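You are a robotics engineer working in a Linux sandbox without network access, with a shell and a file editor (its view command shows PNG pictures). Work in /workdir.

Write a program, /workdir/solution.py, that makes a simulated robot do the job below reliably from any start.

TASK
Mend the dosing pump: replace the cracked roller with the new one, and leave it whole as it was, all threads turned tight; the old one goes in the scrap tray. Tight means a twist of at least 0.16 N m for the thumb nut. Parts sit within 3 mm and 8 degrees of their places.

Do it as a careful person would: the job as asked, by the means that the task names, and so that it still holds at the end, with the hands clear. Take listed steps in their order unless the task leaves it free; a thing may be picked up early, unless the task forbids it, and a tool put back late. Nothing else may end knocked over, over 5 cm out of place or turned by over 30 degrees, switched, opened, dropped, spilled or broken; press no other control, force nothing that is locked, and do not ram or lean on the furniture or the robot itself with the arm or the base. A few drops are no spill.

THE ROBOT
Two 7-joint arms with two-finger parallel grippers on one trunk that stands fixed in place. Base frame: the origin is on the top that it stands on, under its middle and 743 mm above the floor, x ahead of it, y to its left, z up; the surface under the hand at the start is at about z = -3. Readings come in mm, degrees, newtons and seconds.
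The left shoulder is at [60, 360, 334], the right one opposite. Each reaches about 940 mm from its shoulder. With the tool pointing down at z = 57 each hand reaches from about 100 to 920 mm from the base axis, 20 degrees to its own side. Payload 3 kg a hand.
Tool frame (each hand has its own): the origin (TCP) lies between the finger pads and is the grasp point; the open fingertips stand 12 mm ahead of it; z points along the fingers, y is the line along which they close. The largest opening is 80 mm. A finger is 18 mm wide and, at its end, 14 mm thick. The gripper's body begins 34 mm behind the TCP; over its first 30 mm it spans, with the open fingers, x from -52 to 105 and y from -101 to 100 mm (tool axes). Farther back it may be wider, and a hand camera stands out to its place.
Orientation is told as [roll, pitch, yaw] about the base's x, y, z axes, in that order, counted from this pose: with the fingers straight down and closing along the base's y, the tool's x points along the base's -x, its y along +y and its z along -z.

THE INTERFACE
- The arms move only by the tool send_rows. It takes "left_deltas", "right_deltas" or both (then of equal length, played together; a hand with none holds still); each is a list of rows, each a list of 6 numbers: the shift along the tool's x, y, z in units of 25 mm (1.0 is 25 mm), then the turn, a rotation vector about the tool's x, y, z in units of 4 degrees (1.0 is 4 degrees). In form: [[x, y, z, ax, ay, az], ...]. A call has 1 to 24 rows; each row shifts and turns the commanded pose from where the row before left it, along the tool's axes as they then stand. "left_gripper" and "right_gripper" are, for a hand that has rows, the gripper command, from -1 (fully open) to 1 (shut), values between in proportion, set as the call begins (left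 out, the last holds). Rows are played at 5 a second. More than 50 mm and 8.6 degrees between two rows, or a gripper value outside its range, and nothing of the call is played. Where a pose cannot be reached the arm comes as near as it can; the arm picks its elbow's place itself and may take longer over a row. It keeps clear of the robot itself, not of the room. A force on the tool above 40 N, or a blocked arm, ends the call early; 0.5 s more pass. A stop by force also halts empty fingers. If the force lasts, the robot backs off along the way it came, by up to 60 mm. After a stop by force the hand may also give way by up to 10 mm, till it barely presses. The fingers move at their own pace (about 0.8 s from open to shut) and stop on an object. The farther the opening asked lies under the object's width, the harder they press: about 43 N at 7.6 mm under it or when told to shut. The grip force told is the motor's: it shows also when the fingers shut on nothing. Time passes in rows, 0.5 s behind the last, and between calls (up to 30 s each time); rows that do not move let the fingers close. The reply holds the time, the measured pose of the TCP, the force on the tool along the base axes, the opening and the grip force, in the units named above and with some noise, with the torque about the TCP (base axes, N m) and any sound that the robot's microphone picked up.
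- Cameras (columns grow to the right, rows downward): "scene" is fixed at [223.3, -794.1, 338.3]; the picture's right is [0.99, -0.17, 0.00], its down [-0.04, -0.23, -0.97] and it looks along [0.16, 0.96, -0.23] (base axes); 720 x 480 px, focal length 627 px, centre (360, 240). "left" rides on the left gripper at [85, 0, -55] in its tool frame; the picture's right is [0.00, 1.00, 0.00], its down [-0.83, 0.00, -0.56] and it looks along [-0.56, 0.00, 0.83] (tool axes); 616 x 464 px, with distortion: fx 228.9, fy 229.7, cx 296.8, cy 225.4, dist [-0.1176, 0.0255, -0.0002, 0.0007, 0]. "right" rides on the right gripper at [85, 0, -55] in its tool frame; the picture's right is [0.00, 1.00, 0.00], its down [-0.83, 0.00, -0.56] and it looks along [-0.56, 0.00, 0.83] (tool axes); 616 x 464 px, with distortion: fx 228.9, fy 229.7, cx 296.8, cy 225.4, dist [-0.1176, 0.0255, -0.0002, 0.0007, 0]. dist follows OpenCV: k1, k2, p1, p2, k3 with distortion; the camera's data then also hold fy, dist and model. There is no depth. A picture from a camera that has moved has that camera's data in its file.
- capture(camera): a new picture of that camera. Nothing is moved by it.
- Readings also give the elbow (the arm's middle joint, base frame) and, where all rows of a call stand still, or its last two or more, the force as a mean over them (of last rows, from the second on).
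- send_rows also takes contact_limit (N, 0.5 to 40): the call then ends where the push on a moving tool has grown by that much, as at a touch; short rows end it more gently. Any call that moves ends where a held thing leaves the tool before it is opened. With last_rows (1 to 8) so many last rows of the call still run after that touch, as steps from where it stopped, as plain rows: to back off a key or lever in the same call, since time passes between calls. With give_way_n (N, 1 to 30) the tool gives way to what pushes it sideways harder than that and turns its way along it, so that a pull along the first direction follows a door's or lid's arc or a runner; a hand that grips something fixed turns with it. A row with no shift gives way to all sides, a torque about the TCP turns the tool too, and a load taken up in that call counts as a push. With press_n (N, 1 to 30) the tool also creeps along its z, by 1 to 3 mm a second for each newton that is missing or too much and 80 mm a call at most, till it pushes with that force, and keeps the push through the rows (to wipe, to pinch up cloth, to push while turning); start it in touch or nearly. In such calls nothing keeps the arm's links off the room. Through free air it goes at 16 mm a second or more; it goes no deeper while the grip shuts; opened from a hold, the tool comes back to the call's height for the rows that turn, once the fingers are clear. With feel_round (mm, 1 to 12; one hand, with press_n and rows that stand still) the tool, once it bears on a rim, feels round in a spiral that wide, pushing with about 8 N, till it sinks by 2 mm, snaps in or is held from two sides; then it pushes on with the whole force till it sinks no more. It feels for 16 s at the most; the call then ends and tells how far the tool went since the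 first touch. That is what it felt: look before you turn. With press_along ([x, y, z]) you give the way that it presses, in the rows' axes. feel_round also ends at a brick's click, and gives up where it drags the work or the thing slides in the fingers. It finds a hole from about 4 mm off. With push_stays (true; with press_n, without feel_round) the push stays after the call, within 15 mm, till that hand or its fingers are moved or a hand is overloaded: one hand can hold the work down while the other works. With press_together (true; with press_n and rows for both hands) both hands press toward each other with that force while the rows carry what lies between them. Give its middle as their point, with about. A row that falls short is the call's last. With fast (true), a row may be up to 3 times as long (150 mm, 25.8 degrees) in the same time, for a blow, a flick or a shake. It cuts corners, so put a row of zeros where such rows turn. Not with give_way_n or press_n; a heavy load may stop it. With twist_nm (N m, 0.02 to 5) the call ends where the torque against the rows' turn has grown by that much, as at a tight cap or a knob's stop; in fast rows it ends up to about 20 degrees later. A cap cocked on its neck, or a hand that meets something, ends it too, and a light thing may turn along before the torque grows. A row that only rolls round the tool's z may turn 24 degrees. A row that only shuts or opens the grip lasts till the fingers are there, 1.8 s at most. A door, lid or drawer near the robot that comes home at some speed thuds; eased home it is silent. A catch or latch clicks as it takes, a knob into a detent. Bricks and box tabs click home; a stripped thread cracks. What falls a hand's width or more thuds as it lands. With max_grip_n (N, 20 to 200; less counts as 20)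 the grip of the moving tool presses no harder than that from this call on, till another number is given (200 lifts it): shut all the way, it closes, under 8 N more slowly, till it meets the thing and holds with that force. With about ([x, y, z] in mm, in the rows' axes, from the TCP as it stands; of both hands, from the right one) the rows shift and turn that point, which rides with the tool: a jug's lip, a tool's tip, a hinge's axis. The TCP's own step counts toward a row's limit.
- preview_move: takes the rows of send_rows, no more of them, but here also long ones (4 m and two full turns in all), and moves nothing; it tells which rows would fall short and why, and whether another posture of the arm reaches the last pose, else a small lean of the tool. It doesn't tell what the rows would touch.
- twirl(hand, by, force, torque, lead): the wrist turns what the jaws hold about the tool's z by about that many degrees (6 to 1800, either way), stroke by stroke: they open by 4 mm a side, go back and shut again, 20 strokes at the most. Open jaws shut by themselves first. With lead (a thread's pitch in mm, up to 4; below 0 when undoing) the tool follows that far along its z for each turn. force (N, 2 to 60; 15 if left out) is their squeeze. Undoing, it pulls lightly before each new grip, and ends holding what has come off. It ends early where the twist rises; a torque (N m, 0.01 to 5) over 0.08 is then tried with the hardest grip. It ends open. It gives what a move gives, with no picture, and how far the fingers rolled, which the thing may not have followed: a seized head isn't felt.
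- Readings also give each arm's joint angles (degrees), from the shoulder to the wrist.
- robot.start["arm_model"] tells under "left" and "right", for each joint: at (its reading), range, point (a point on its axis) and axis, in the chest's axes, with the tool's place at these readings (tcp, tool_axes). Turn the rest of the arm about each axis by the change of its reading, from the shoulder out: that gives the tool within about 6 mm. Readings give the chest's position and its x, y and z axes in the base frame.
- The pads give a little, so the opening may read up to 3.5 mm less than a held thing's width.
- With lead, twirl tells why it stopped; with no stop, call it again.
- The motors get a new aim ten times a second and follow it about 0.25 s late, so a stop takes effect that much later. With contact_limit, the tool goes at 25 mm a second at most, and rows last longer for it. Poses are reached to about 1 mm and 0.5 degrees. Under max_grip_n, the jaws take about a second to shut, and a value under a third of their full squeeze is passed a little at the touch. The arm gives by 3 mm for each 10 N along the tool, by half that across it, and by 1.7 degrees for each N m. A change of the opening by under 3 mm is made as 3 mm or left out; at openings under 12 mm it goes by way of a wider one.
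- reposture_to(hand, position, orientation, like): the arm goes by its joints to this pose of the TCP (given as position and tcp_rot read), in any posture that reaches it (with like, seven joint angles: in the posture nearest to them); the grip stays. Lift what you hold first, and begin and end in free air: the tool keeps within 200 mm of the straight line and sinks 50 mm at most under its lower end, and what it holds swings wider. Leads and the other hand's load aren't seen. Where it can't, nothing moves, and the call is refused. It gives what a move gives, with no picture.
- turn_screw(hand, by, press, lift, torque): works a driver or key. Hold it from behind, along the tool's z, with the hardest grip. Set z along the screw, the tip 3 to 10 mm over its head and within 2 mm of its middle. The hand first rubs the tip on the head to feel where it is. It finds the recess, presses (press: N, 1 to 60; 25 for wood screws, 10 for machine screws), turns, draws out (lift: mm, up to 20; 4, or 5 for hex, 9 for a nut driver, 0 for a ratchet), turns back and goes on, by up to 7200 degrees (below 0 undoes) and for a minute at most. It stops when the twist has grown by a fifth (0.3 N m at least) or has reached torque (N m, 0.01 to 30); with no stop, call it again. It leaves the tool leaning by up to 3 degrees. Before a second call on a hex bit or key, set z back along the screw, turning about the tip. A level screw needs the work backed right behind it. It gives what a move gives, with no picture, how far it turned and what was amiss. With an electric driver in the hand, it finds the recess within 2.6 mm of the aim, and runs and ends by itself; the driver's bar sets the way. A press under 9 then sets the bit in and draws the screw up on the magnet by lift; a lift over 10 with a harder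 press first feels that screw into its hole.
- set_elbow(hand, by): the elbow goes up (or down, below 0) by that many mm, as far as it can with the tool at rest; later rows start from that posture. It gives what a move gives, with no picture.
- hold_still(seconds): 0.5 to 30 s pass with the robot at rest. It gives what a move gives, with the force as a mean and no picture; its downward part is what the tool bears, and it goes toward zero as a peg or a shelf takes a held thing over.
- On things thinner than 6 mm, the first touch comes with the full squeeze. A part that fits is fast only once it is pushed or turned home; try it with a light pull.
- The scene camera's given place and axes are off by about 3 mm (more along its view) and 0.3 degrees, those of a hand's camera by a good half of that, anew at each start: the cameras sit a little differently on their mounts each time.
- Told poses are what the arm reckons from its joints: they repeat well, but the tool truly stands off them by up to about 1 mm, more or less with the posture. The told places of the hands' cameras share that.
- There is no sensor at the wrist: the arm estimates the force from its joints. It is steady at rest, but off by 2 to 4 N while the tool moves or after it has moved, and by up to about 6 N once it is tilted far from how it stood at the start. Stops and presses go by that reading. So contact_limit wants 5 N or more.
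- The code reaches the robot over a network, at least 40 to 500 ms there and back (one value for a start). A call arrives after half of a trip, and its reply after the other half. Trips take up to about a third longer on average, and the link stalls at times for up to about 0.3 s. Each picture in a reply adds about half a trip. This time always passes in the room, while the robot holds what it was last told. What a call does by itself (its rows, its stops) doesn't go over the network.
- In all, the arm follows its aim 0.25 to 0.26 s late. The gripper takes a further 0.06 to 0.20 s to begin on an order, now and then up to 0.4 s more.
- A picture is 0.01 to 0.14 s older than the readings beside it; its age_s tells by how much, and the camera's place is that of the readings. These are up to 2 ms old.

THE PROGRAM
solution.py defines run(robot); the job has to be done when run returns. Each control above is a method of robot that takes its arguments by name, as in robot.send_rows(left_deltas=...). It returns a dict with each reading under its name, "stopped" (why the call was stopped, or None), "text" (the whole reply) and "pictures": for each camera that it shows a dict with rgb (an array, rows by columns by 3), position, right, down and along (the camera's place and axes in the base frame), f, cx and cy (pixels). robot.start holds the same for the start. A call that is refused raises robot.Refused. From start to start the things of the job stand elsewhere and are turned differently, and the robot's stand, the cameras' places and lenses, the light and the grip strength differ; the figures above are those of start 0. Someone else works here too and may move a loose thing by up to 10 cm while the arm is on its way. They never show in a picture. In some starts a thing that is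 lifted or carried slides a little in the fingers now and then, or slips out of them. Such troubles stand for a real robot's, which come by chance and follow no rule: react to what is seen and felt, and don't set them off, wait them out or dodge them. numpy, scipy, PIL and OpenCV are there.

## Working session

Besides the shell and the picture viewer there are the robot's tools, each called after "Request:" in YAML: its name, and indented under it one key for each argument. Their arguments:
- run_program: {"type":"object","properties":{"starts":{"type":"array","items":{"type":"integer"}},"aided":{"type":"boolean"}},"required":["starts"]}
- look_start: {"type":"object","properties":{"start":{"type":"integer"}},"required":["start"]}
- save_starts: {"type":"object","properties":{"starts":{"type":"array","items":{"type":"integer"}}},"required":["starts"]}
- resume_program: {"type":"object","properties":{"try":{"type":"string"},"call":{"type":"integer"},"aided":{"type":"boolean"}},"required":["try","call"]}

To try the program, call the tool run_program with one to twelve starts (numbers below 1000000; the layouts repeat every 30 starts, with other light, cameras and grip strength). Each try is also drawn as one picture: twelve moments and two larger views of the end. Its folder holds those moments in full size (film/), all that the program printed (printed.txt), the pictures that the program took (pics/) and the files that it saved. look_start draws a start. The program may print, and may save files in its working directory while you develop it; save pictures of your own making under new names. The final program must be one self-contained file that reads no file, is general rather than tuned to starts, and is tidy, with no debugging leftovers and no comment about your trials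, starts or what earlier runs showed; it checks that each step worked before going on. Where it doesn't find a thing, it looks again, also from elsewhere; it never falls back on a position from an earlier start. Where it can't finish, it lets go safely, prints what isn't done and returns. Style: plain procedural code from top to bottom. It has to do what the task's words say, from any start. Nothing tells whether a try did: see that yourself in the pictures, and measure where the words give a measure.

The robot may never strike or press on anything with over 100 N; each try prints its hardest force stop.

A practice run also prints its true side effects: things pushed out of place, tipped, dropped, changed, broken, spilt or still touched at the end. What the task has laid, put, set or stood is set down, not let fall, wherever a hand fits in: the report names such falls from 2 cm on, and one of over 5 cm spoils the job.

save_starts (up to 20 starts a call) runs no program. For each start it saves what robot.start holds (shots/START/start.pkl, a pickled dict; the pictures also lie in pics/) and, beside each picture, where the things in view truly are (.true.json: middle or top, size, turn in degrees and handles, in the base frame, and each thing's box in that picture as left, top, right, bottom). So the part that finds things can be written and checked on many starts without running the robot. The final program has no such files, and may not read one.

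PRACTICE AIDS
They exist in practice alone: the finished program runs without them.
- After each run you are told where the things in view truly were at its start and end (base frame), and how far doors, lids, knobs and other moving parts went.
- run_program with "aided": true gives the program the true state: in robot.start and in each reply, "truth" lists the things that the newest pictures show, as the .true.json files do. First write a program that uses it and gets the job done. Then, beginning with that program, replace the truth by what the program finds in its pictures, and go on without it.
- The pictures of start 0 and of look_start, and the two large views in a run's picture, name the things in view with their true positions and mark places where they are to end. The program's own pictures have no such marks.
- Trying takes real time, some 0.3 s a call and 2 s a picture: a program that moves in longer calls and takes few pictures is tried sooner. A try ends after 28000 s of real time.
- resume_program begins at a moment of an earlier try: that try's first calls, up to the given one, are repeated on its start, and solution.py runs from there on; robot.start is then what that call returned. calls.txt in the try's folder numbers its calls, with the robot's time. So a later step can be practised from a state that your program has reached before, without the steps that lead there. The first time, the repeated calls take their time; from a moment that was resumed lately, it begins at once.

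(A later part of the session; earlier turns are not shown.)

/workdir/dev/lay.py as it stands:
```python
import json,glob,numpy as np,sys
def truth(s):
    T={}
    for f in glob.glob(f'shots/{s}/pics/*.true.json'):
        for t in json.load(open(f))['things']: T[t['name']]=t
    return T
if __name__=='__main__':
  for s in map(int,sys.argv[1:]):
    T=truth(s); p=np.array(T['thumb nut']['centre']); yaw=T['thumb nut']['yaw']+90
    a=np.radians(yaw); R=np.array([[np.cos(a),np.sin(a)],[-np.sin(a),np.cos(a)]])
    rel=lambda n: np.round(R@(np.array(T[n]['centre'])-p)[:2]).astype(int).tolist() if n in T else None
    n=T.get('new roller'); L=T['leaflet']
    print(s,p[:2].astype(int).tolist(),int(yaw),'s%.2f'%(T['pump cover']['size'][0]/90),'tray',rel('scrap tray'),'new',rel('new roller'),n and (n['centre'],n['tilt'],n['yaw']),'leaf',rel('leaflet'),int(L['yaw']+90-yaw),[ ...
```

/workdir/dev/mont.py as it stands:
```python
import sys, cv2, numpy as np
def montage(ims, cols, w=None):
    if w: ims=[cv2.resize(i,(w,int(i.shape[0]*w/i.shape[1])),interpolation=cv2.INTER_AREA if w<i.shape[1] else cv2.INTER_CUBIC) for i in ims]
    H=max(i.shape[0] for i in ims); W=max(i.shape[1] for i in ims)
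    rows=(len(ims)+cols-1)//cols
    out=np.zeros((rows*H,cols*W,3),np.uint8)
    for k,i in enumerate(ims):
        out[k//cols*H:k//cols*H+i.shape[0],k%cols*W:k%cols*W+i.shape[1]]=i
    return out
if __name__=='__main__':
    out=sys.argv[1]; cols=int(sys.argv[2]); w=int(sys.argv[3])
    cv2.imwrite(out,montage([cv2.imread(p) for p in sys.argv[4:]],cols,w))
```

```bash
cd /workdir/dev; cat src/c_move.py
```

```text
# ---------------------------------------------------------------- moving the arm

def measured(hand="left"):
    R = Rotation.from_euler("xyz", job.reply[hand + "_tcp_rot"], degrees=True).as_matrix() @ TOOL_DOWN
    return np.array(job.reply[hand + "_position"], float), R


def rebase():
    """Goes on from the measured pose instead of the commanded one."""
    job.p, job.R = measured()
    yaw, job.pitch, _ = Rotation.from_matrix(job.R @ TOOL_DOWN).as_euler("ZYX", degrees=True)
    job.yaw = wrap(yaw, job.yaw)


def take_in(reply):
    """Keeps track of the hand and of the part in it. Returns why the call was stopped, if it was."""
    job.reply, stopped, part = reply, reply["stopped"] or "", job.held
    if stopped:
        rebase()
    if part:
        p, R = measured()
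        part.p, part.R = p + R @ job.hold.p, R @ job.hold.R
        if "left the tool" in stopped or reply["left_width"] < 0.6 * part.width:
            job.held = None
            raise Trouble(f"the {part.name} has slipped out of the fingers")
    return stopped


def route(start, end, step, turn=7.5):
    """Poses (p, yaw, pitch) from start to end, on a line that bends round the shoulder."""
    ends = []
    for p, yaw, pitch in (start, end):
        ends.append(np.array([norm((p - SHOULDER)[:2]), heading(p - SHOULDER), p[2], yaw, pitch]))
    change = ends[1] - ends[0]
    length = norm([change[0], max(ends[0][0], ends[1][0]) * np.radians(change[1]), change[2]])
    count = int(max(1, np.ceil(length / step), np.ceil(norm(change[3:]) / turn)))
    return [(at_height(SHOULDER + radius * toward(bearing), z), yaw, pitch)
            for radius, bearing, z, yaw, pitch in np.linspace(*ends, count + 1)]


def rows_through(p, R, poses):
    rows = []
    for next_p, yaw, pitch in poses:
        next_R = tool_axes(yaw, pitch)
        turn = Rotation.from_matrix(R.T @ next_R).as_rotvec(degrees=True)
        rows.append(np.r_[R.T @ (next_p - p) / 25, turn / 4].tolist())
        p, R = next_p, next_R
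    return rows


def play(poses, **options):
    for first in range(0, len(poses), 24):
        some = poses[first:first + 24]
        rows = rows_through(job.p, job.R, some)
        job.p, job.yaw, job.pitch = some[-1]
        job.R = tool_axes(job.yaw, job.pitch)
        stopped = take_in(job.robot.send_rows(left_deltas=rows, **options))
        if stopped:
            return stopped
    return ""


def move(p, yaw=None, pitch=None, step=30.0, **options):
    """Moves in a line. Returns why it was stopped, if it was."""
    end = (p, job.yaw if yaw is None else yaw, job.pitch if pitch is None else pitch)
    return play(route((job.p, job.yaw, job.pitch), end, step)[1:], **options)


def move_freely(p, yaw=None, pitch=None, step=30.0):
    if move(p, yaw, pitch, step):
        raise Trouble("the arm has met something on its way")


def settle(p, yaw, pitch):
    """Moves to a pose nearby and corrects what the arm has missed it by."""
    move_freely(p, yaw, pitch, 12)
    for _ in range(3):
        here, R = measured()
        if norm((here - p)[:2]) < 0.4 and abs(here[2] - p[2]) < 0.8 and norm(R - tool_axes(yaw, pitch)) < 0.015:
            break
        if norm(here - p) > 5:
            raise Trouble("the arm falls short of its aim")
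        rebase()
        move_freely(p, yaw, pitch)


def carried_points():
    points = hand_points(job.reply["left_width"])
    return np.vstack([points, held_points()]) if job.held else points


def clear_height(poses, z, margin):
    """The least height of the TCP, from z upward, at which the hand has room in all these poses."""
    points, blocks = carried_points(), obstacles()
    cloud = np.vstack([placed(points, (at_height(p, 0), yaw, pitch)) for p, yaw, pitch in poses])
    z = max(z, job.table + margin - cloud[:, 2].min())
    while gap(cloud + z * UP, blocks) < margin:
        z += 6
    return z


def way_to(pose, step, turn):
    """Up, across and down to the pose, over all that is in the way."""
    here, (p, yaw, pitch) = (job.p, job.yaw, job.pitch), pose
    z = clear_height(route(here, pose, 15), max(job.p[2], p[2]), 12)
    corners = [here, (at_height(job.p, z), job.yaw, job.pitch), (at_height(p, z), yaw, pitch), pose]
    return [route(a, b, step, turn)[1:] for a, b in zip(corners, corners[1:])
            if norm(a[0] - b[0]) + abs(a[1] - b[1]) + abs(a[2] - b[2]) > 0.01]


def travel(p, yaw, pitch):
    for leg in way_to((p, yaw, pitch), 22 if job.held else 35, 7.5):
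        if play(leg):
            raise Trouble("the arm has met something on its way")


def reachable(*poses):
    """Whether the arm reaches the poses, one after the other."""
    way = sum(way_to(poses[0], 70, 25), [])[-20:] + list(poses)
    text = job.robot.preview_move(left_deltas=rows_through(job.p, job.R, way))["text"]
    short = re.search(r"fall short: row ([^(]*)", text)
    return not short or max(map(int, re.findall(r"\d+", short.group(1)))) <= len(way) - len(poses)


def feel_down(z, expected, limit=6.0):
    """Lowers the hand toward z till it touches. A stop well above the expected height has to repeat to count."""
    for _ in range(2):
        if not move(at_height(job.p, z), step=2, contact_limit=limit):
            return False
        if job.p[2] < expected + 2:
            break
        limit += 2
    return True


def press(newtons, rows=8, **options):
    """Pushes along the tool with that force."""
    take_in(job.robot.send_rows(left_deltas=[STILL] * rows, press_n=newtons, **options))
    rebase()


def set_jaws(opening):
    take_in(job.robot.send_rows(left_deltas=[STILL], left_gripper=1 - opening / 40))


def opening_for(part):
    return part.width * job.scale + 14


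def let_go():
    part, job.held = job.held, None
    set_jaws(opening_for(part))


def park_right_arm():
    p, R = measured("right")
    lifted, aside = p + 60 * UP, np.array([350.0, -560.0, 520.0])
    way = np.vstack([np.linspace(p, lifted, 3)[1:], np.linspace(lifted, aside, 22)[1:]])
    job.reply = job.robot.send_rows(right_deltas=rows_through(p, R, [(point, 0, 0) for point in way]))


# ---------------------------------------------------------------- looking

def look():
    picture = job.robot.capture(camera="left")["pictures"]["left"]
    if job.white is None:
        learn_colours(picture)
    return make_view(picture, measured()[1], job.reply["left_width"])


def stance(place):
    """A yaw and pitch in which the arm can hold the camera over that place."""
    lean = np.clip((420 - norm((place - SHOULDER)[:2])) / 180, 0, 1)
    return lean * np.clip(heading(place - SHOULDER), -60, 60), lean * 30


def look_from(eye, yaw, pitch):
    p = eye - tool_axes(yaw, pitch) @ CAMERA
    travel(at_height(p, clear_height([(p, yaw, pitch)], p[2], 15)), yaw, pitch)
    return look()


def look_closely(point, distance=130.0):
    """Two pictures from the sides and one from straight above."""
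    yaw, pitch = stance(point)
    above = point + distance * UP
    eyes = [above + 65 * toward(yaw + side) for side in (90, -90, 0, 45, -45)]
    eyes.sort(key=lambda eye: not in_sight(eye, point + 0.15 * (eye - point), 10))
    return [look_from(eye, yaw, pitch) for eye in eyes[:2] + [above]]


def look_over_table(wider=False):
    """Pictures of the whole work area from high above."""
    places = [(400, 200), (520, 50), (400, -100), (290, 30)]
    if wider:
        places = [(330, 380), (540, 330), (580, 0), (520, -250), (330, -230)]
    views = []
    for place in places:
        travel(at_height(place, 345), 0, 20)
        views.append(look())
    return views


def pin_down(part, point):
    """Looks at a point from close by and, if the part is there, notes its pose. Tells whether it is."""
    views = look_closely(point)
    p, R, likes = exact_pose(part, views, point, support_at(point), 14)
    if np.median(likes) < SURE[part.colour] or likes[-1] < 0.7 * SURE[part.colour]:
        return False
    if tilt_of(R[:, 2]) < 7:
        R = turned(heading(R[:, 0]))
        resting = support_at(p) + part.foot * job.scale
        p = at_height(p, resting) if abs(p[2] - resting) < 2.5 else p
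    part.p, part.R = p, R
    return True


def locate(part):
    """Finds a loose part: first where it was last, then round about, then all over the table."""
    if part.p is not None and pin_down(part, part.p):
        return
    last, part.p = part.p, None
    for attempt in range(0 if last is not None else 1, 3):
        views = look_closely(at_height(last, job.table), 290) if attempt == 0 else look_over_table(attempt == 2)
        for point in sightings(part, views)[:3]:
            if pin_down(part, point):
                return
    raise Trouble(f"the {part.name} is nowhere to be seen")
```

```bash
cd /workdir/dev; cat src/d_hand.py
```

```text
# ---------------------------------------------------------------- picking up and setting down

def over_seat(part):
    return part.seat is not None and norm((part.p - part.seat)[:2]) < 3 and tilt_of(part.R[:, 2]) < 7


def in_yaw_range(yaw, period=360.0):
    """The yaws within the wrist's range that are the same as this one."""
    return np.arange(wrap(yaw, YAW_RANGE[0] + period / 2, period), YAW_RANGE[1], period)


def grip_pose(part, axis, yaw, pitch):
    """Where the TCP stands to grip the part, whose upper end lies toward axis."""
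    ahead = tool_axes(yaw, pitch)[:, 2]
    slant = norm(np.cross(axis, ahead))
    past_middle = -part.tip * job.scale * (1 - slant) + 7 * slant
    p = part.p + 3 * slant * axis + (past_middle - FINGERTIP) * ahead
    corner = FINGERTIP * -ahead[2] + 9 * norm(ahead[:2])
    return at_height(p, max(p[2], part.p[2] - lowest(part, part.R) + corner + 1.5)), yaw, pitch


def backed_off(pose, distance):
    p, yaw, pitch = pose
    return p - distance * tool_axes(yaw, pitch)[:, 2], yaw, pitch


def grip_choices(part):
    """(cost, axis, yaw, pitch): the ways to grip the part; those along its axis cost least."""
    axis, choices = part.R[:, 2], []
    tilt = tilt_of(axis)
    if tilt < 30:
        yaws = in_yaw_range(heading(part.R[:, 0]), 60) if part is job.plate else in_yaw_range(part.grip_yaw, 15)
        choices += [(3 * tilt + 3 * abs(pitch) + abs(yaw - part.grip_yaw) / 10, axis, yaw, pitch)
                    for yaw in yaws for pitch in (0, 15, 30, 40)]
    if tilt >= 7:
        for end in [axis, -axis] if tilt > 60 and len(part.body) == 1 else [axis]:
            for turn, limit in ((0, PITCH_RANGE[1]), (180, PITCH_RANGE[0])):
                for yaw, share in itertools.product(in_yaw_range(heading(end) + turn), (1, 0.67, 0.33, 0)):
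                    pitch = share * np.clip(limit, -tilt, tilt)
                    choices.append((tilt - abs(pitch) + abs(yaw) / 20, end, yaw, pitch))
    return choices


def choose_grip(part):
    """The best grip that has room and is within reach, as (axis, pose)."""
    if over_seat(part):
        return UP, grip_pose(part, UP, part.seat_grip_yaw, 0)
    points, blocks, ranked = hand_points(opening_for(part)), obstacles(but=part), []
    for cost, axis, yaw, pitch in grip_choices(part):
        pose = grip_pose(part, axis, yaw, pitch)
        room = gap(np.vstack([placed(points, pose), placed(points, backed_off(pose, 30))]), blocks)
        cost += 200 * sum(abs(yaw - bad[1]) + abs(pitch - bad[2]) < 25 and norm(pose[0] - bad[0]) < 20
                          for bad in job.failed_grips)
        if room > 2:
            ranked.append((cost + 4 * max(0, 10 - room), axis, pose))
    for _, axis, pose in sorted(ranked, key=lambda choice: choice[0]):
        if reachable(backed_off(pose, 30), pose):
            return axis, pose
    raise Trouble(f"there is no room to grip the {part.name}")


def still_there(part):
    """A last look before the fingers go down round the part."""
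    view = look()
    if not in_sight(eye_of(view), part.p, 0.5 * min(part.radius, 14)):
        return True
    p = triangulate(part, [view], part.p, part.R, 8)
    p, _, likes = refine(part, [view], p, part.R, AXES[:2])
    return norm(p - part.p) < 3.5 and likes[0] > 0.6 * SURE[part.colour]


def note_hold(part):
    """Notes how the part sits in the closed fingers, which have centred and squared it."""
    p, R = measured()
    attitude = R.T @ part.R
    square = Rotation.align_vectors([attitude[:, 2] * [1, 0, 1]], [attitude[:, 2]])[0].as_matrix()
    job.held, part.fitted = part, False
    job.hold = SimpleNamespace(p=R.T @ (part.p - p) * [1, 0, 1], R=square @ attitude, pitch=job.pitch, seen=None)


def pick_up(part):
    """Grips the part and lifts it clear. Tells whether it was still where it had been seen."""
    set_jaws(opening_for(part))
    axis, pose = choose_grip(part)
    if axis @ part.R[:, 2] < 0:
        part.R = part.R @ TOOL_DOWN
    travel(*backed_off(pose, 30))
    settle(*backed_off(pose, 22))
    if not part.fitted and not still_there(part):
        return False
    job.failed_grips.append(pose)
    if move(pose[0], step=3, contact_limit=7) and norm(job.p - pose[0]) > 2:
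        raise Trouble(f"the fingers have met something on the way to the {part.name}")
    settle(*pose)
    set_jaws(0)
    if abs(job.reply["left_width"] - part.width * job.scale) > 3:
        set_jaws(opening_for(part))
        part.fitted = False
        raise Trouble(f"the fingers have missed the {part.name}")
    job.failed_grips.pop()
    note_hold(part)
    part.grip_yaw = pose[1]
    lift_clear()
    return True


def lift_clear():
    """Draws the part straight up, slowly at first: it may sit tight on a pin or in its seat."""
    start = job.p
    if in_sight(eye_of(view := look()), job.held.p, 8):
        job.hold.seen = seen_in_hand(view)
    move_freely(start + 12 * UP, step=2)
    move_freely(start + 32 * UP, step=5)


def upright_pitch():
    """The pitch of the tool at which the part in the hand stands upright."""
    return float(np.degrees(np.arctan2(job.hold.R[0, 2], -job.hold.R[2, 2])))


def seen_in_hand(view):
    """The pose of the held part in the tool's axes as the picture shows it, and the likeness."""
    part, (p, R) = job.held, measured()
    start = triangulate(part, [view], p + R @ job.hold.p, R @ job.hold.R, 6)
    turns = [R[:, 1]] + ([part.R[:, 2]] if part is job.plate else [])
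    found_p, found_R, likes = refine(part, [view], start, R @ job.hold.R, R.T, turns)
    return R.T @ (found_p - p), R.T @ found_R, likes[0]


def hold_has_changed():
    """Looks whether the part has slid in the fingers, and if so notes how it sits now."""
    p, R, like = seen_in_hand(look())
    before_p, before_R, _ = job.hold.seen or (job.hold.p, job.hold.R, 1)
    shift, turn = (p - before_p) * [1, 0, 1], R @ before_R.T
    if norm(shift) < 2 and np.degrees(Rotation.from_matrix(turn).magnitude()) < 5:
        return False
    job.hold.p, job.hold.R, job.hold.seen = job.hold.p + shift, turn @ job.hold.R, (p, R, like)
    return True


def held_squarely():
    depth = FINGERTIP + job.held.tip * job.scale
    return abs(upright_pitch()) < 4 and abs(job.hold.p[0]) < 2 and abs(job.hold.p[2] - depth) < 3


def pose_for(point, yaw, pitch):
    """The pose of the tool that brings the origin of the held part to that point."""
    return point - tool_axes(yaw, pitch) @ job.hold.p, yaw, pitch


def resting_pose(place, support, yaw, pitch):
    return pose_for(at_height(place, support + lowest(job.held, tool_axes(yaw, pitch) @ job.hold.R)), yaw, pitch)


def set_down(pose):
    """Lowers the held part till it touches, and lets go."""
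    p, yaw, pitch = pose
    travel(p + 15 * UP, yaw, pitch)
    if not feel_down(p[2] - 10, p[2]) or job.p[2] > p[2] + 10:
        raise Trouble(f"the {job.held.name} doesn't come to rest where it should")
    part = job.held
    let_go()
    if tilt_of(part.R[:, 2]) < 35:
        part.R = turned(heading(part.R[:, 0]))
    move_freely(*backed_off((job.p, yaw, pitch), 25), step=12)


def free_places(part):
    """Places on the bare table, near the pump but out of the way of the other things, the best first."""
    bare = cv2.distanceTransform((job.taken < 0.5).astype(np.uint8), cv2.DIST_L2, 5) * CELL
    reach = np.hypot(MAP_X - SHOULDER[0], MAP_Y - SHOULDER[1])
    cost = np.hypot(MAP_X - job.pump[0], MAP_Y - job.pump[1]) + np.maximum(0, 370 - reach)
    others = [(other.p, other is job.cover) for other in job.parts
              if other is not part and other.p is not None and not other.fitted]
    for p, tall in others + [(job.tray.p, False)]:
        apart = 170 if tall or part is job.cover else 90
        cost += 3 * np.maximum(0, apart - np.hypot(MAP_X - p[0], MAP_Y - p[1]))
    usable = (bare > part.radius + 20) & (reach > 320) & (reach < 700) & (MAP_X > 190)
    return [place for place, value in peaks(np.where(usable, -cost, -np.inf), 150, 14) if value > -np.inf]


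def lay_aside():
    """Sets the held part down on the table: upright if the wrist can right it, else as it lay."""
    part, wanted = job.held, upright_pitch()
    pitch = np.clip(wanted, *PITCH_RANGE)
    later = [0]
    if abs(wanted - pitch) > 31:
        pitch, later = job.hold.pitch, [PITCH_RANGE[1]]
    hand, blocks = hand_points(opening_for(part)), obstacles()
    yaws = sorted(in_yaw_range(part.grip_yaw, 30), key=lambda yaw: abs(yaw - part.grip_yaw) + abs(yaw + 40))[:6]
    for place, yaw in itertools.product(free_places(part), yaws):
        pose = resting_pose(place, job.table, yaw, pitch)
        cloud = [placed(hand, (pose[0], yaw, lean)) for lean in [pitch] + later] + [placed(held_points(), pose)]
        if gap(np.vstack(cloud), blocks) > 15 and reachable((pose[0] + 15 * UP, yaw, pitch), pose):
            part.grip_yaw = yaw
            return set_down(pose)
    raise Trouble(f"there is no room to set the {part.name} down")


def fetch(part):
    """Ends with the loose part in the hand, held any way round."""
    for _ in range(4):
        if not part.fitted:
            locate(part)
        if pick_up(part):
            return
    raise Trouble(f"the {part.name} doesn't stay where it was seen")


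def bring_over_seat(part, entry):
    """Ends with the part held squarely, with its foot just over the nominal height entry above its seat."""
    for _ in range(8):
        if job.held is None:
            fetch(part)
        while held_squarely():
            yaw = part.seat_grip_yaw
            if part in (job.cover, job.plate):
                yaw = wrap(part.seat_yaw + job.yaw - heading(part.R[:, 0]), np.mean(YAW_RANGE))
            point = at_height(part.seat, height(entry + part.foot))
            travel(*pose_for(point + 12 * UP, yaw, upright_pitch()))
            if not hold_has_changed():
                return settle(*pose_for(point + 3 * UP, yaw, upright_pitch()))
        lay_aside()
    raise Trouble(f"the {part.name} can't be held squarely")
```

```bash
cd /workdir/dev; cat src/e_job.py
```

```text
# ---------------------------------------------------------------- the steps of the job

def survey():
    """Finds the pump, the leaflet, the scrap tray and, roughly, the new roller."""
    views = []
    for wider in (False, True):
        views += look_over_table(wider)
        map_table(views)
        if find_pump(views) and find_tray(views):
            job.table = job.cover.p[2] - job.cover.seat_height
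            find_leaflet()
            job.new.p = next(iter(sightings(job.new, views)), None)
            return
    raise Trouble("the pump or the scrap tray is nowhere to be seen")


def sight_knob(views):
    """Finds the knob and, from pictures with the hand turned differently, how far the camera is off sideways."""
    cover, rows, values = job.cover, [], []
    job.camera_error = np.zeros(3)
    for view in views:
        ray = line_of_sight(cover, view, cover.p, AXES, 12)
        if ray is None:
            raise Trouble("the cover's knob isn't in the picture")
        across = AXES - np.outer(ray, ray)
        rows.append(across @ np.c_[AXES, -view["tool"][:, :2]])
        values.append(across @ eye_of(view))
    rough = np.linalg.lstsq(np.vstack(rows), np.concatenate(values), rcond=None)[0]

    def score(u):
        job.camera_error, job.scale = np.r_[rough[3:] + u[3:5], 0], 1 + 0.025 * u[5]
        return np.mean([likeness(cover, view, rough[:3] + u[:3], AXES) for view in views])

    best = climb(score, 6)
    if score(best) < SURE["dark"] or norm(job.camera_error) > 9:
        raise Trouble("the cover's knob can't be made out")
    cover.p = rough[:3] + best[:3]


def measure_pump():
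    """Finds the pump's axis by sight, its height by touch and its scale with the jaws."""
    cover = job.cover
    set_jaws(50)
    views = [look_from(cover.p + 130 * UP, 0, 0)]
    for yaw in (-160, 0):
        travel(cover.p + 42 * UP, yaw, 0)
        views.append(look())
    sight_knob(views)
    touch = cover.p + (FINGERTIP + (COVER_TOP - cover.seat_height) * job.scale) * UP
    settle(touch + 12 * UP, 0, 0)
    if not feel_down(touch[2] - 10, touch[2] + 3) or abs(job.p[2] - touch[2]) > 9:
        raise Trouble("the fingers don't find the top of the cover")
    top = job.p[2] - FINGERTIP
    settle(at_height(cover.p, job.p[2] + 1.5), 0, 0)
    set_jaws(0)
    scale = (job.reply["left_width"] + 0.035 * job.reply["left_gripper_force"]) / 29.3
    set_jaws(opening_for(cover))
    if abs(scale - job.scale) > 0.06:
        raise Trouble("the knob isn't as wide as it looks")
    job.scale, job.table, job.pump = scale, top - COVER_TOP * scale, at_height(cover.p, 0)
    job.camera_error[2] = cover.p[2] - height(cover.seat_height)
    note_seat(cover, job.pump, 0, 0)


def note_seat(part, place, yaw, grip_yaw):
    part.seat, part.seat_yaw = at_height(place, height(part.seat_height)), yaw
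    part.p, part.R, part.fitted = part.seat, turned(yaw), True
    part.seat_grip_yaw = part.grip_yaw = grip_yaw


def take_off(part):
    """Takes a part off the pump and lays it on the table."""
    if job.held is None:
        if not part.fitted:
            locate(part)
            if support_at(part.p) == job.table:
                return
        fetch(part)
    lay_aside()


def take_cover_off():
    take_off(job.cover)


def sight_on_axis(part, views, turns=()):
    """The pose of a part that sits on the pump's axis, if the pictures show it there."""
    start = at_height(job.pump, height(part.seat_height))
    R = max((turned(yaw) for yaw in (range(0, 120, 10) if part is job.plate else [0])),
            key=lambda R: sum(likeness(part, view, start, R) for view in views))
    p, R, likes = refine(part, views, triangulate(part, views, start, R, 6), R, AXES, turns)
    if np.median(likes) < SURE[part.colour] or norm((p - start)[:2]) > 2.5:
        raise Trouble(f"the {part.name} isn't to be seen on the pump")
    return p, R


def twirl(**options):
    job.reply = job.robot.twirl(hand="left", **options)
    job.yaw = np.mean(YAW_RANGE)
    rebase()
    return job.reply["stopped"] or ""


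def nut_rise():
    """How far the nut between the open fingers stands over its seat; None if it isn't on the stud."""
    view, nut = look(), job.nut
    guess = max((nut.seat + rise * UP for rise in range(-2, 13)), key=lambda p: likeness(nut, view, p, AXES))
    p, _, likes = refine(nut, [view], guess, AXES, [UP])
    return p[2] - nut.seat[2] if likes[0] > 0.8 * SURE["yellow"] else None


def reach_for_nut():
    pose = grip_pose(job.nut, UP, job.nut.seat_grip_yaw, 0)
    set_jaws(opening_for(job.nut))
    travel(*backed_off(pose, 22))
    settle(*backed_off(pose, 16))
    if move(pose[0], step=3, contact_limit=7) and norm(job.p - pose[0]) > 2:
        raise Trouble("the fingers have met something on the way to the thumb nut")
    settle(*pose)


def unscrew_nut():
    """Turns the nut off the stud and ends holding it."""
    nut = job.nut
    reach_for_nut()
    for _ in range(7):
        if "come off" in twirl(by=-1500, force=30, torque=1.0, lead=-THREAD_PITCH):
            nut.p = at_height(measured()[0], job.p[2] - FINGERTIP - nut.tip * job.scale)
            note_hold(nut)
            return lift_clear()
        rise = nut_rise()
        if rise is None:
            nut.fitted = False
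            raise Trouble("the thumb nut has left the stud")
        nut.p = nut.seat + rise * UP
    raise Trouble("the thumb nut doesn't come off")


def take_nut_off():
    nut = job.nut
    if nut.seat is None:
        p, _ = sight_on_axis(nut, look_closely(at_height(job.pump, height(nut.seat_height))))
        job.pump = at_height((job.pump + p) / 2, 0)
        note_seat(nut, job.pump, 0, 0)
    if nut.fitted:
        unscrew_nut()
    take_off(nut)


def take_plate_off():
    plate = job.plate
    if plate.seat is None:
        p, R = sight_on_axis(plate, look_closely(at_height(job.pump, height(plate.seat_height))), [UP])
        yaw = heading(R[:, 0])
        note_seat(plate, p, yaw, wrap(yaw, -45, 120))
        job.pins = [at_height(p + PIN_CIRCLE * job.scale * toward(yaw + turn), height(job.old.seat_height))
                    for turn in (0, 120, 240)]
    take_off(plate)


def find_cracked_roller():
    """The cracked roller is the discoloured one."""
    views = look_closely(at_height(job.pump, height(job.old.seat_height)))
    face = job.scale * disc(7, 11, 11)[0][None]
    stains = [np.mean([np.median(sample(view, "warmth", pin + face) - 0.3 * sample(view, "light", pin + face))
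                       for view in views]) for pin in job.pins]
    if max(stains) - np.median(stains) < 0.15:
        raise Trouble("the cracked roller can't be told from the others")
    pin = job.pins[np.argmax(stains)]
    yaw = wrap(heading(job.pump - pin), -60, 180)
    note_seat(job.old, pin, 0, yaw)
    job.new.seat, job.new.seat_grip_yaw = job.old.seat, yaw


def look_at_tray():
    """Finds the tray again from close by, as it may have been moved."""
    for _ in range(4):
        last = job.tray.p
        if not find_tray([look_from(at_height(last, height(190)) - [45, 0, 0], 0, 0)]):
            find_tray(look_over_table())
        elif norm(job.tray.p - last) < 10:
            return
    raise Trouble("the scrap tray is nowhere to be seen")


def in_tray(part):
    inside = np.abs(turned(job.tray.yaw).T @ (part.p - job.tray.p))[:2] < job.tray.half - 5
    return inside.all() and part.p[2] < height(24)


def lower_into_tray():
    hand, blocks = hand_points(opening_for(job.old)), obstacles()
    nearer = toward(heading(job.pump - job.tray.p))
    for pitch, shift, yaw in itertools.product((0, -15, 15, -28), (0, 15), (0, -45, -90, 30, -135, -180)):
        pose = resting_pose(job.tray.p + shift * nearer, height(4), yaw, pitch)
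        if gap(placed(hand, pose), blocks) > 5 and reachable((pose[0] + 15 * UP, yaw, pitch), pose):
            return set_down(pose)
    raise Trouble("the hand can't get into the scrap tray")


def scrap_cracked_roller():
    old = job.old
    for _ in range(4):
        if job.held is None and not old.fitted:
            locate(old)
            look_at_tray()
            if in_tray(old):
                return
        if job.held is None:
            fetch(old)
        look_at_tray()
        lower_into_tray()
    raise Trouble("the cracked roller isn't in the scrap tray")


def proud_by(part):
    """How far the part in the hand still stands over its seat."""
    return part.p[2] - part.seat[2]


def push_home(part, newtons):
    """Lowers the held part onto its seat, feeling for the way where it lands on an edge."""
    home = job.p[2] - proud_by(part)
    for _ in range(3):
        feel_down(home - 4, home, 8)
        if proud_by(part) < 3:
            break
        press(12, feel_round=4)
    press(newtons)
    if proud_by(part) > 2:
        raise Trouble(f"the {part.name} doesn't go onto its seat")


def check_seated(part):
    """Looks whether the part that was let go sits at its place."""
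    part.p, part.R = part.seat, turned(part.seat_yaw)
    views = look_closely(part.seat)
    p, _, likes = refine(part, views, triangulate(part, views, part.p, part.R, 5), part.R, AXES)
    if norm(p - part.seat) > 3 or np.median(likes) < 0.7 * SURE[part.colour]:
        raise Trouble(f"the {part.name} doesn't sit at its place")
    part.fitted = True


def fit_new_roller():
    bring_over_seat(job.new, PIN_TOP)
    push_home(job.new, 15)
    let_go()
    check_seated(job.new)


def refit_plate():
    bring_over_seat(job.plate, STUD_TOP)
    push_home(job.plate, 15)
    let_go()
    check_seated(job.plate)


def screw_nut_on():
    nut = job.nut
    bring_over_seat(nut, STUD_TOP)
    if not feel_down(job.p[2] - 12, job.p[2] - 3, 8):
        raise Trouble("the thumb nut doesn't meet the stud")
    job.held = None
    for _ in range(7):
        stopped = twirl(by=1800, force=15, torque=NUT_TORQUE, lead=THREAD_PITCH)
        rise = nut_rise()
        if rise is None:
            raise Trouble("the thumb nut has left the stud")
        nut.p = nut.seat + rise * UP
        if "torque asked" in stopped and rise < 2:
            return check_seated(nut)
    raise Trouble("the thumb nut doesn't come tight")


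def refit_cover():
    cover = job.cover
    bring_over_seat(cover, RING_TOP)
    home = job.p[2] - proud_by(cover)
    feel_down(home - 2, home + 1.5, 8)
    if proud_by(cover) > 4:
        press(12, feel_round=4)
    press(30, rows=12)
    if "snap" not in job.reply["text"] and proud_by(cover) > 0.7:
        raise Trouble("the cover doesn't snap home")
    let_go()
    check_seated(cover)


def draw_back():
    """Frees the hand after a step has gone wrong, keeping hold of what it has."""
    rebase()
    move(job.p + 25 * UP, step=6)


def carry_out(step):
    """Tries a step till it works. Tells whether it did."""
    for _ in range(6):
        try:
            if job.tangled:
                draw_back()
                job.tangled = False
            step()
            return True
        except (Trouble, job.robot.Refused) as trouble:
            print(f"Trying again: {trouble}.")
            job.tangled = True
    return False


def retire():
    """Sets down what the hand still holds, and takes the hand away from the work."""
    if job.held:
        lay_aside()
    move_freely(at_height(job.p, max(job.p[2], job.table + 240)))


def run(robot):
    job.__dict__.update(robot=robot, reply=robot.start, yaw=0.0, held=None, tangled=False, failed_grips=[],
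                        white=None, camera_error=np.zeros(3), scale=1.0, table=0.0,
                        pump=None, pins=[], leaflet=[], tray=None)
    make_parts()
    park_right_arm()
    rebase()
    steps = [("finding the things on the table", survey),
             ("measuring the pump", measure_pump),
             ("taking the cover off", take_cover_off),
             ("taking the thumb nut off", take_nut_off),
             ("taking the rotor plate off", take_plate_off),
             ("finding the cracked roller", find_cracked_roller),
             ("putting the cracked roller in the scrap tray", scrap_cracked_roller),
             ("fitting the new roller", fit_new_roller),
             ("putting the rotor plate back", refit_plate),
             ("screwing the thumb nut tight", screw_nut_on),
             ("putting the cover back", refit_cover)]
    while steps and carry_out(steps[0][1]):
        steps.pop(0)
    carry_out(retire)
    print("Not done: " + ", ".join(task for task, _ in steps) + "." if steps else "The pump is mended.")
```

```bash
cd /workdir/dev; cat src/z_harness.py; cat build.py; cat off.py; ls; ls runs/
```

```text
# ================= practice harness (not in the final file)
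import pickle as _pk, time as _time, traceback as _tb, sys as _sys, functools as _ft
_L = open('log.txt', 'w'); _T = {}; _REC = []; _N = SimpleNamespace(calls=0, pics=0, depth=0, clock=0)
def _log(*a):
    _L.write('  ' * _N.depth + ' '.join(str(x) for x in a) + '\n'); _L.flush()
def _r(x, n=1): return np.round(np.asarray(x, float), n).tolist()
_NAMES = {'cover': 'pump cover'}
def _truth_origin(part):
    t = _T.get(_NAMES.get(part.name, part.name))
    if not t: return None
    c = np.array(t['centre'])
    if part.name == 'cover' and t['tilt'] < 20: c[2] = t['foot_top_z'][1] - 6 * job.scale
    if part.name == 'rotor plate': c = c - 4.2 * job.scale * toward(t['yaw'] - 90)
    return c, t['tilt'], t['yaw']
class _Proxy:
    def __init__(s, robot):
        s._r = robot; s.start = robot.start; s.Refused = robot.Refused
    def __getattr__(s, name):
        def call(**kw):
            r = getattr(s._r, name)(**kw)
            if name != 'preview_move': _N.calls += 1
            for t in r.get('truth') or []: _T[t['name']] = t
            rec = {k: v for k, v in r.items() if k != 'pictures'}
            if name == 'capture':
                _N.pics += 1
                pic = dict(r['pictures']['left']); cv2.imwrite('v%03d.png' % _N.pics, pic.pop('rgb')[..., ::-1]); rec['pic'] = pic; rec['n'] = _N.pics
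                rec['R'] = measured()[1]; rec['width'] = job.reply['left_width']; rec['tcp'] = measured()[0]
                rec['state'] = dict(white=job.white, table_tint=getattr(job, 'table_tint', None), camera_error=job.camera_error.copy(), scale=job.scale, table=job.table)
                _log('. pic', _N.pics, 'call', _N.calls)
            elif name == 'preview_move':
                if 'short' in r['text']: _log('. preview', len(kw['left_deltas']), r['text'][:130].replace('\n', ' '))
            else:
                _N.clock = r['clock']
                ex = [l for l in r['text'].split('\n') if not l.startswith(('left_', 'right_', 'chest', 'clock', 'left joints', 'right joints'))]
                o = {k: v for k, v in kw.items() if 'deltas' not in k}
                h = ''
                if job.held and r.get('truth') and any(t['name'] == _NAMES.get(job.held.name, job.held.name) for t in r['truth']):
                    c, ti, ya = _truth_origin(job.held); R = Rotation.from_euler('xyz', r['left_tcp_rot'], degrees=True).as_matrix() @ TOOL_DOWN
                    h = 'HOLD %s err %s tilt %s' % (job.held.name, _r(R.T @ (c - r['left_position']) - job.hold.p), ti)
                _log('. %d %.0fs' % (_N.calls, r['clock']), name[:5], len(kw.get('left_deltas', [])), o or '', r['left_position'], r['left_tcp_rot'], 'F', _r(r.get('left_mean force', r['left_contact_force']), 0), 'w', r['left_width'], ex or '', h)
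            _REC.append((name, rec))
            return r
        return call
def _fmt(a):
    if isinstance(a, SimpleNamespace): return getattr(a, 'name', 'ns')
    if isinstance(a, np.ndarray): return str(_r(a)) if a.size <= 6 else 'R(t%.1f y%.1f)' % (tilt_of(a[:, 2]), heading(a[:, 0])) if a.shape == (3, 3) else 'arr'
    if isinstance(a, (list, tuple)): return '[' + ','.join(_fmt(x) for x in a[:4]) + ']'
    if isinstance(a, dict): return 'view'
    if isinstance(a, float): return '%.2f' % a
    return getattr(a, '__name__', str(a))
def _trace(name):
    f = globals()[name]
    @_ft.wraps(f)
    def g(*a, **k):
        _log('>', name, *[_fmt(x) for x in a]); _N.depth += 1; t0 = _time.process_time()
        try:
            out = f(*a, **k)
        except Trouble as e:
            _log('!! TROUBLE', e); raise
        finally:
            _N.depth -= 1
        extra = ''
        part = a[0] if a and isinstance(a[0], SimpleNamespace) else job.cover if name in ('measure_pump', 'survey') else None
        if part is not None and part.p is not None and name in ('pin_down', 'note_seat', 'measure_pump', 'survey', 'check_seated', 'bring_over_seat', 'push_home') and _truth_origin(part):
            c, ti, ya = _truth_origin(part); extra = 'EST %s %s err %s truetilt %s' % (part.name, _r(part.p), _r(part.p - c), ti)
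        if name in ('measure_pump', 'survey'): extra += ' scale %.3f table %.1f cam %s' % (job.scale, job.table, _r(job.camera_error))
        if out is not None or extra: _log('<', name, _fmt(out), extra)
        return out
    globals()[name] = g
for _n in _TRACED: _trace(_n)
_run = run
def run(robot):
    proxy = _Proxy(robot)
    try:
        _before(proxy)
        _run(proxy)
    except Exception:
        _log(_tb.format_exc()); print(_tb.format_exc()[-700:])
    print('clock', _N.clock, 'cpu %.0f' % _time.process_time())
    _pk.dump(_REC, open('rec.pkl', 'wb'))
import sys,glob,re
core=''.join(open(f).read() for f in sorted(glob.glob('/workdir/dev/src/[a-y]_*.py')))
if sys.argv[1]=='debug':
    names='survey measure_pump sight_knob take_cover_off take_nut_off take_plate_off find_cracked_roller scrap_cracked_roller fit_new_roller refit_plate screw_nut_on refit_cover retire locate pin_down exact_pose sightings choose_grip still_there pick_up seen_in_hand hold_has_changed lay_aside set_down bring_over_seat push_home check_seated nut_rise sight_on_axis note_seat look_at_tray find_tray refine draw_back'.split()
    extra=''.join(open(f).read() for f in sys.argv[2:])
    defs=set(re.findall(r'^def (\w+)',core,re.M))
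    core+='\n_TRACED=%r\ndef _before(robot): pass\n'%[n for n in names if n in defs]+open('/workdir/dev/src/z_harness.py').read()+extra
open('/workdir/solution.py','w').write(core)
compile(core,'solution.py','exec')
import sys,pickle,time,glob,json,numpy as np,cv2
sys.path.insert(0,'/workdir/dev')
from mont import montage
from lay import truth
for f in sorted(glob.glob('/workdir/dev/src/[a-y]_*.py')): exec(compile(open(f).read(),f,'exec'))
def reset():
    job.__dict__.clear(); job.scale=1.0; job.table=0.0; job.camera_error=np.zeros(3); job.held=None; job.tray=None; job.pins=[]; job.leaflet=[]; job.white=None; job.pump=None; job.failed_grips=[]; make_parts()
def pv(path):
    r=pickle.load(open(path,'rb')); pic=list(r['pictures'].values())[0]
    R=Rotation.from_euler('xyz',r['left_tcp_rot'],degrees=True).as_matrix()@TOOL_DOWN
    if job.white is None: learn_colours(pic)
    v=make_view(pic,R,r['left_width']); v['truth']={t['name']:t for t in r.get('truth') or []}; v['tcp']=np.array(r['left_position']); return v
def overlay(part,v,p,R,sc=3,m=14):
    a=window(part,v,p,R,m)
    if a is None: return np.zeros((10,10,3),np.uint8)
    im=cv2.resize(v['rgb'][a][...,::-1].copy(),None,fx=sc,fy=sc,interpolation=cv2.INTER_CUBIC)
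    for c,_,_ in part.pieces:
        uv=(project(v,job.scale*c@R.T+p)-(a[1].start,a[0].start)+.5)*sc-.5
        cv2.polylines(im,[cv2.convexHull((uv*16).astype(np.int32))],True,(0,255,0),1,cv2.LINE_AA,4)
    return im
build.py
fit0.py
geo.py
lay.py
lib0.py
lib1.py
m.png
mont.py
off.py
runs
shots
show.py
src
t1.py
t10.py
t2.py
t3.py
t4.py
t5.py
t6.py
t7.py
t8.py
t9.py
003_start0
004_start0
005_start0
006_start0
007_start0
008_start0
009_start0
010_start0
011_start0
012_start0
013_start0
014_start0
015_start0
016_start1
016_start10
016_start11
016_start12
016_start2
016_start3
016_start4
016_start5
016_start6
016_start7
016_start8
016_start9
017_start13
017_start2
```

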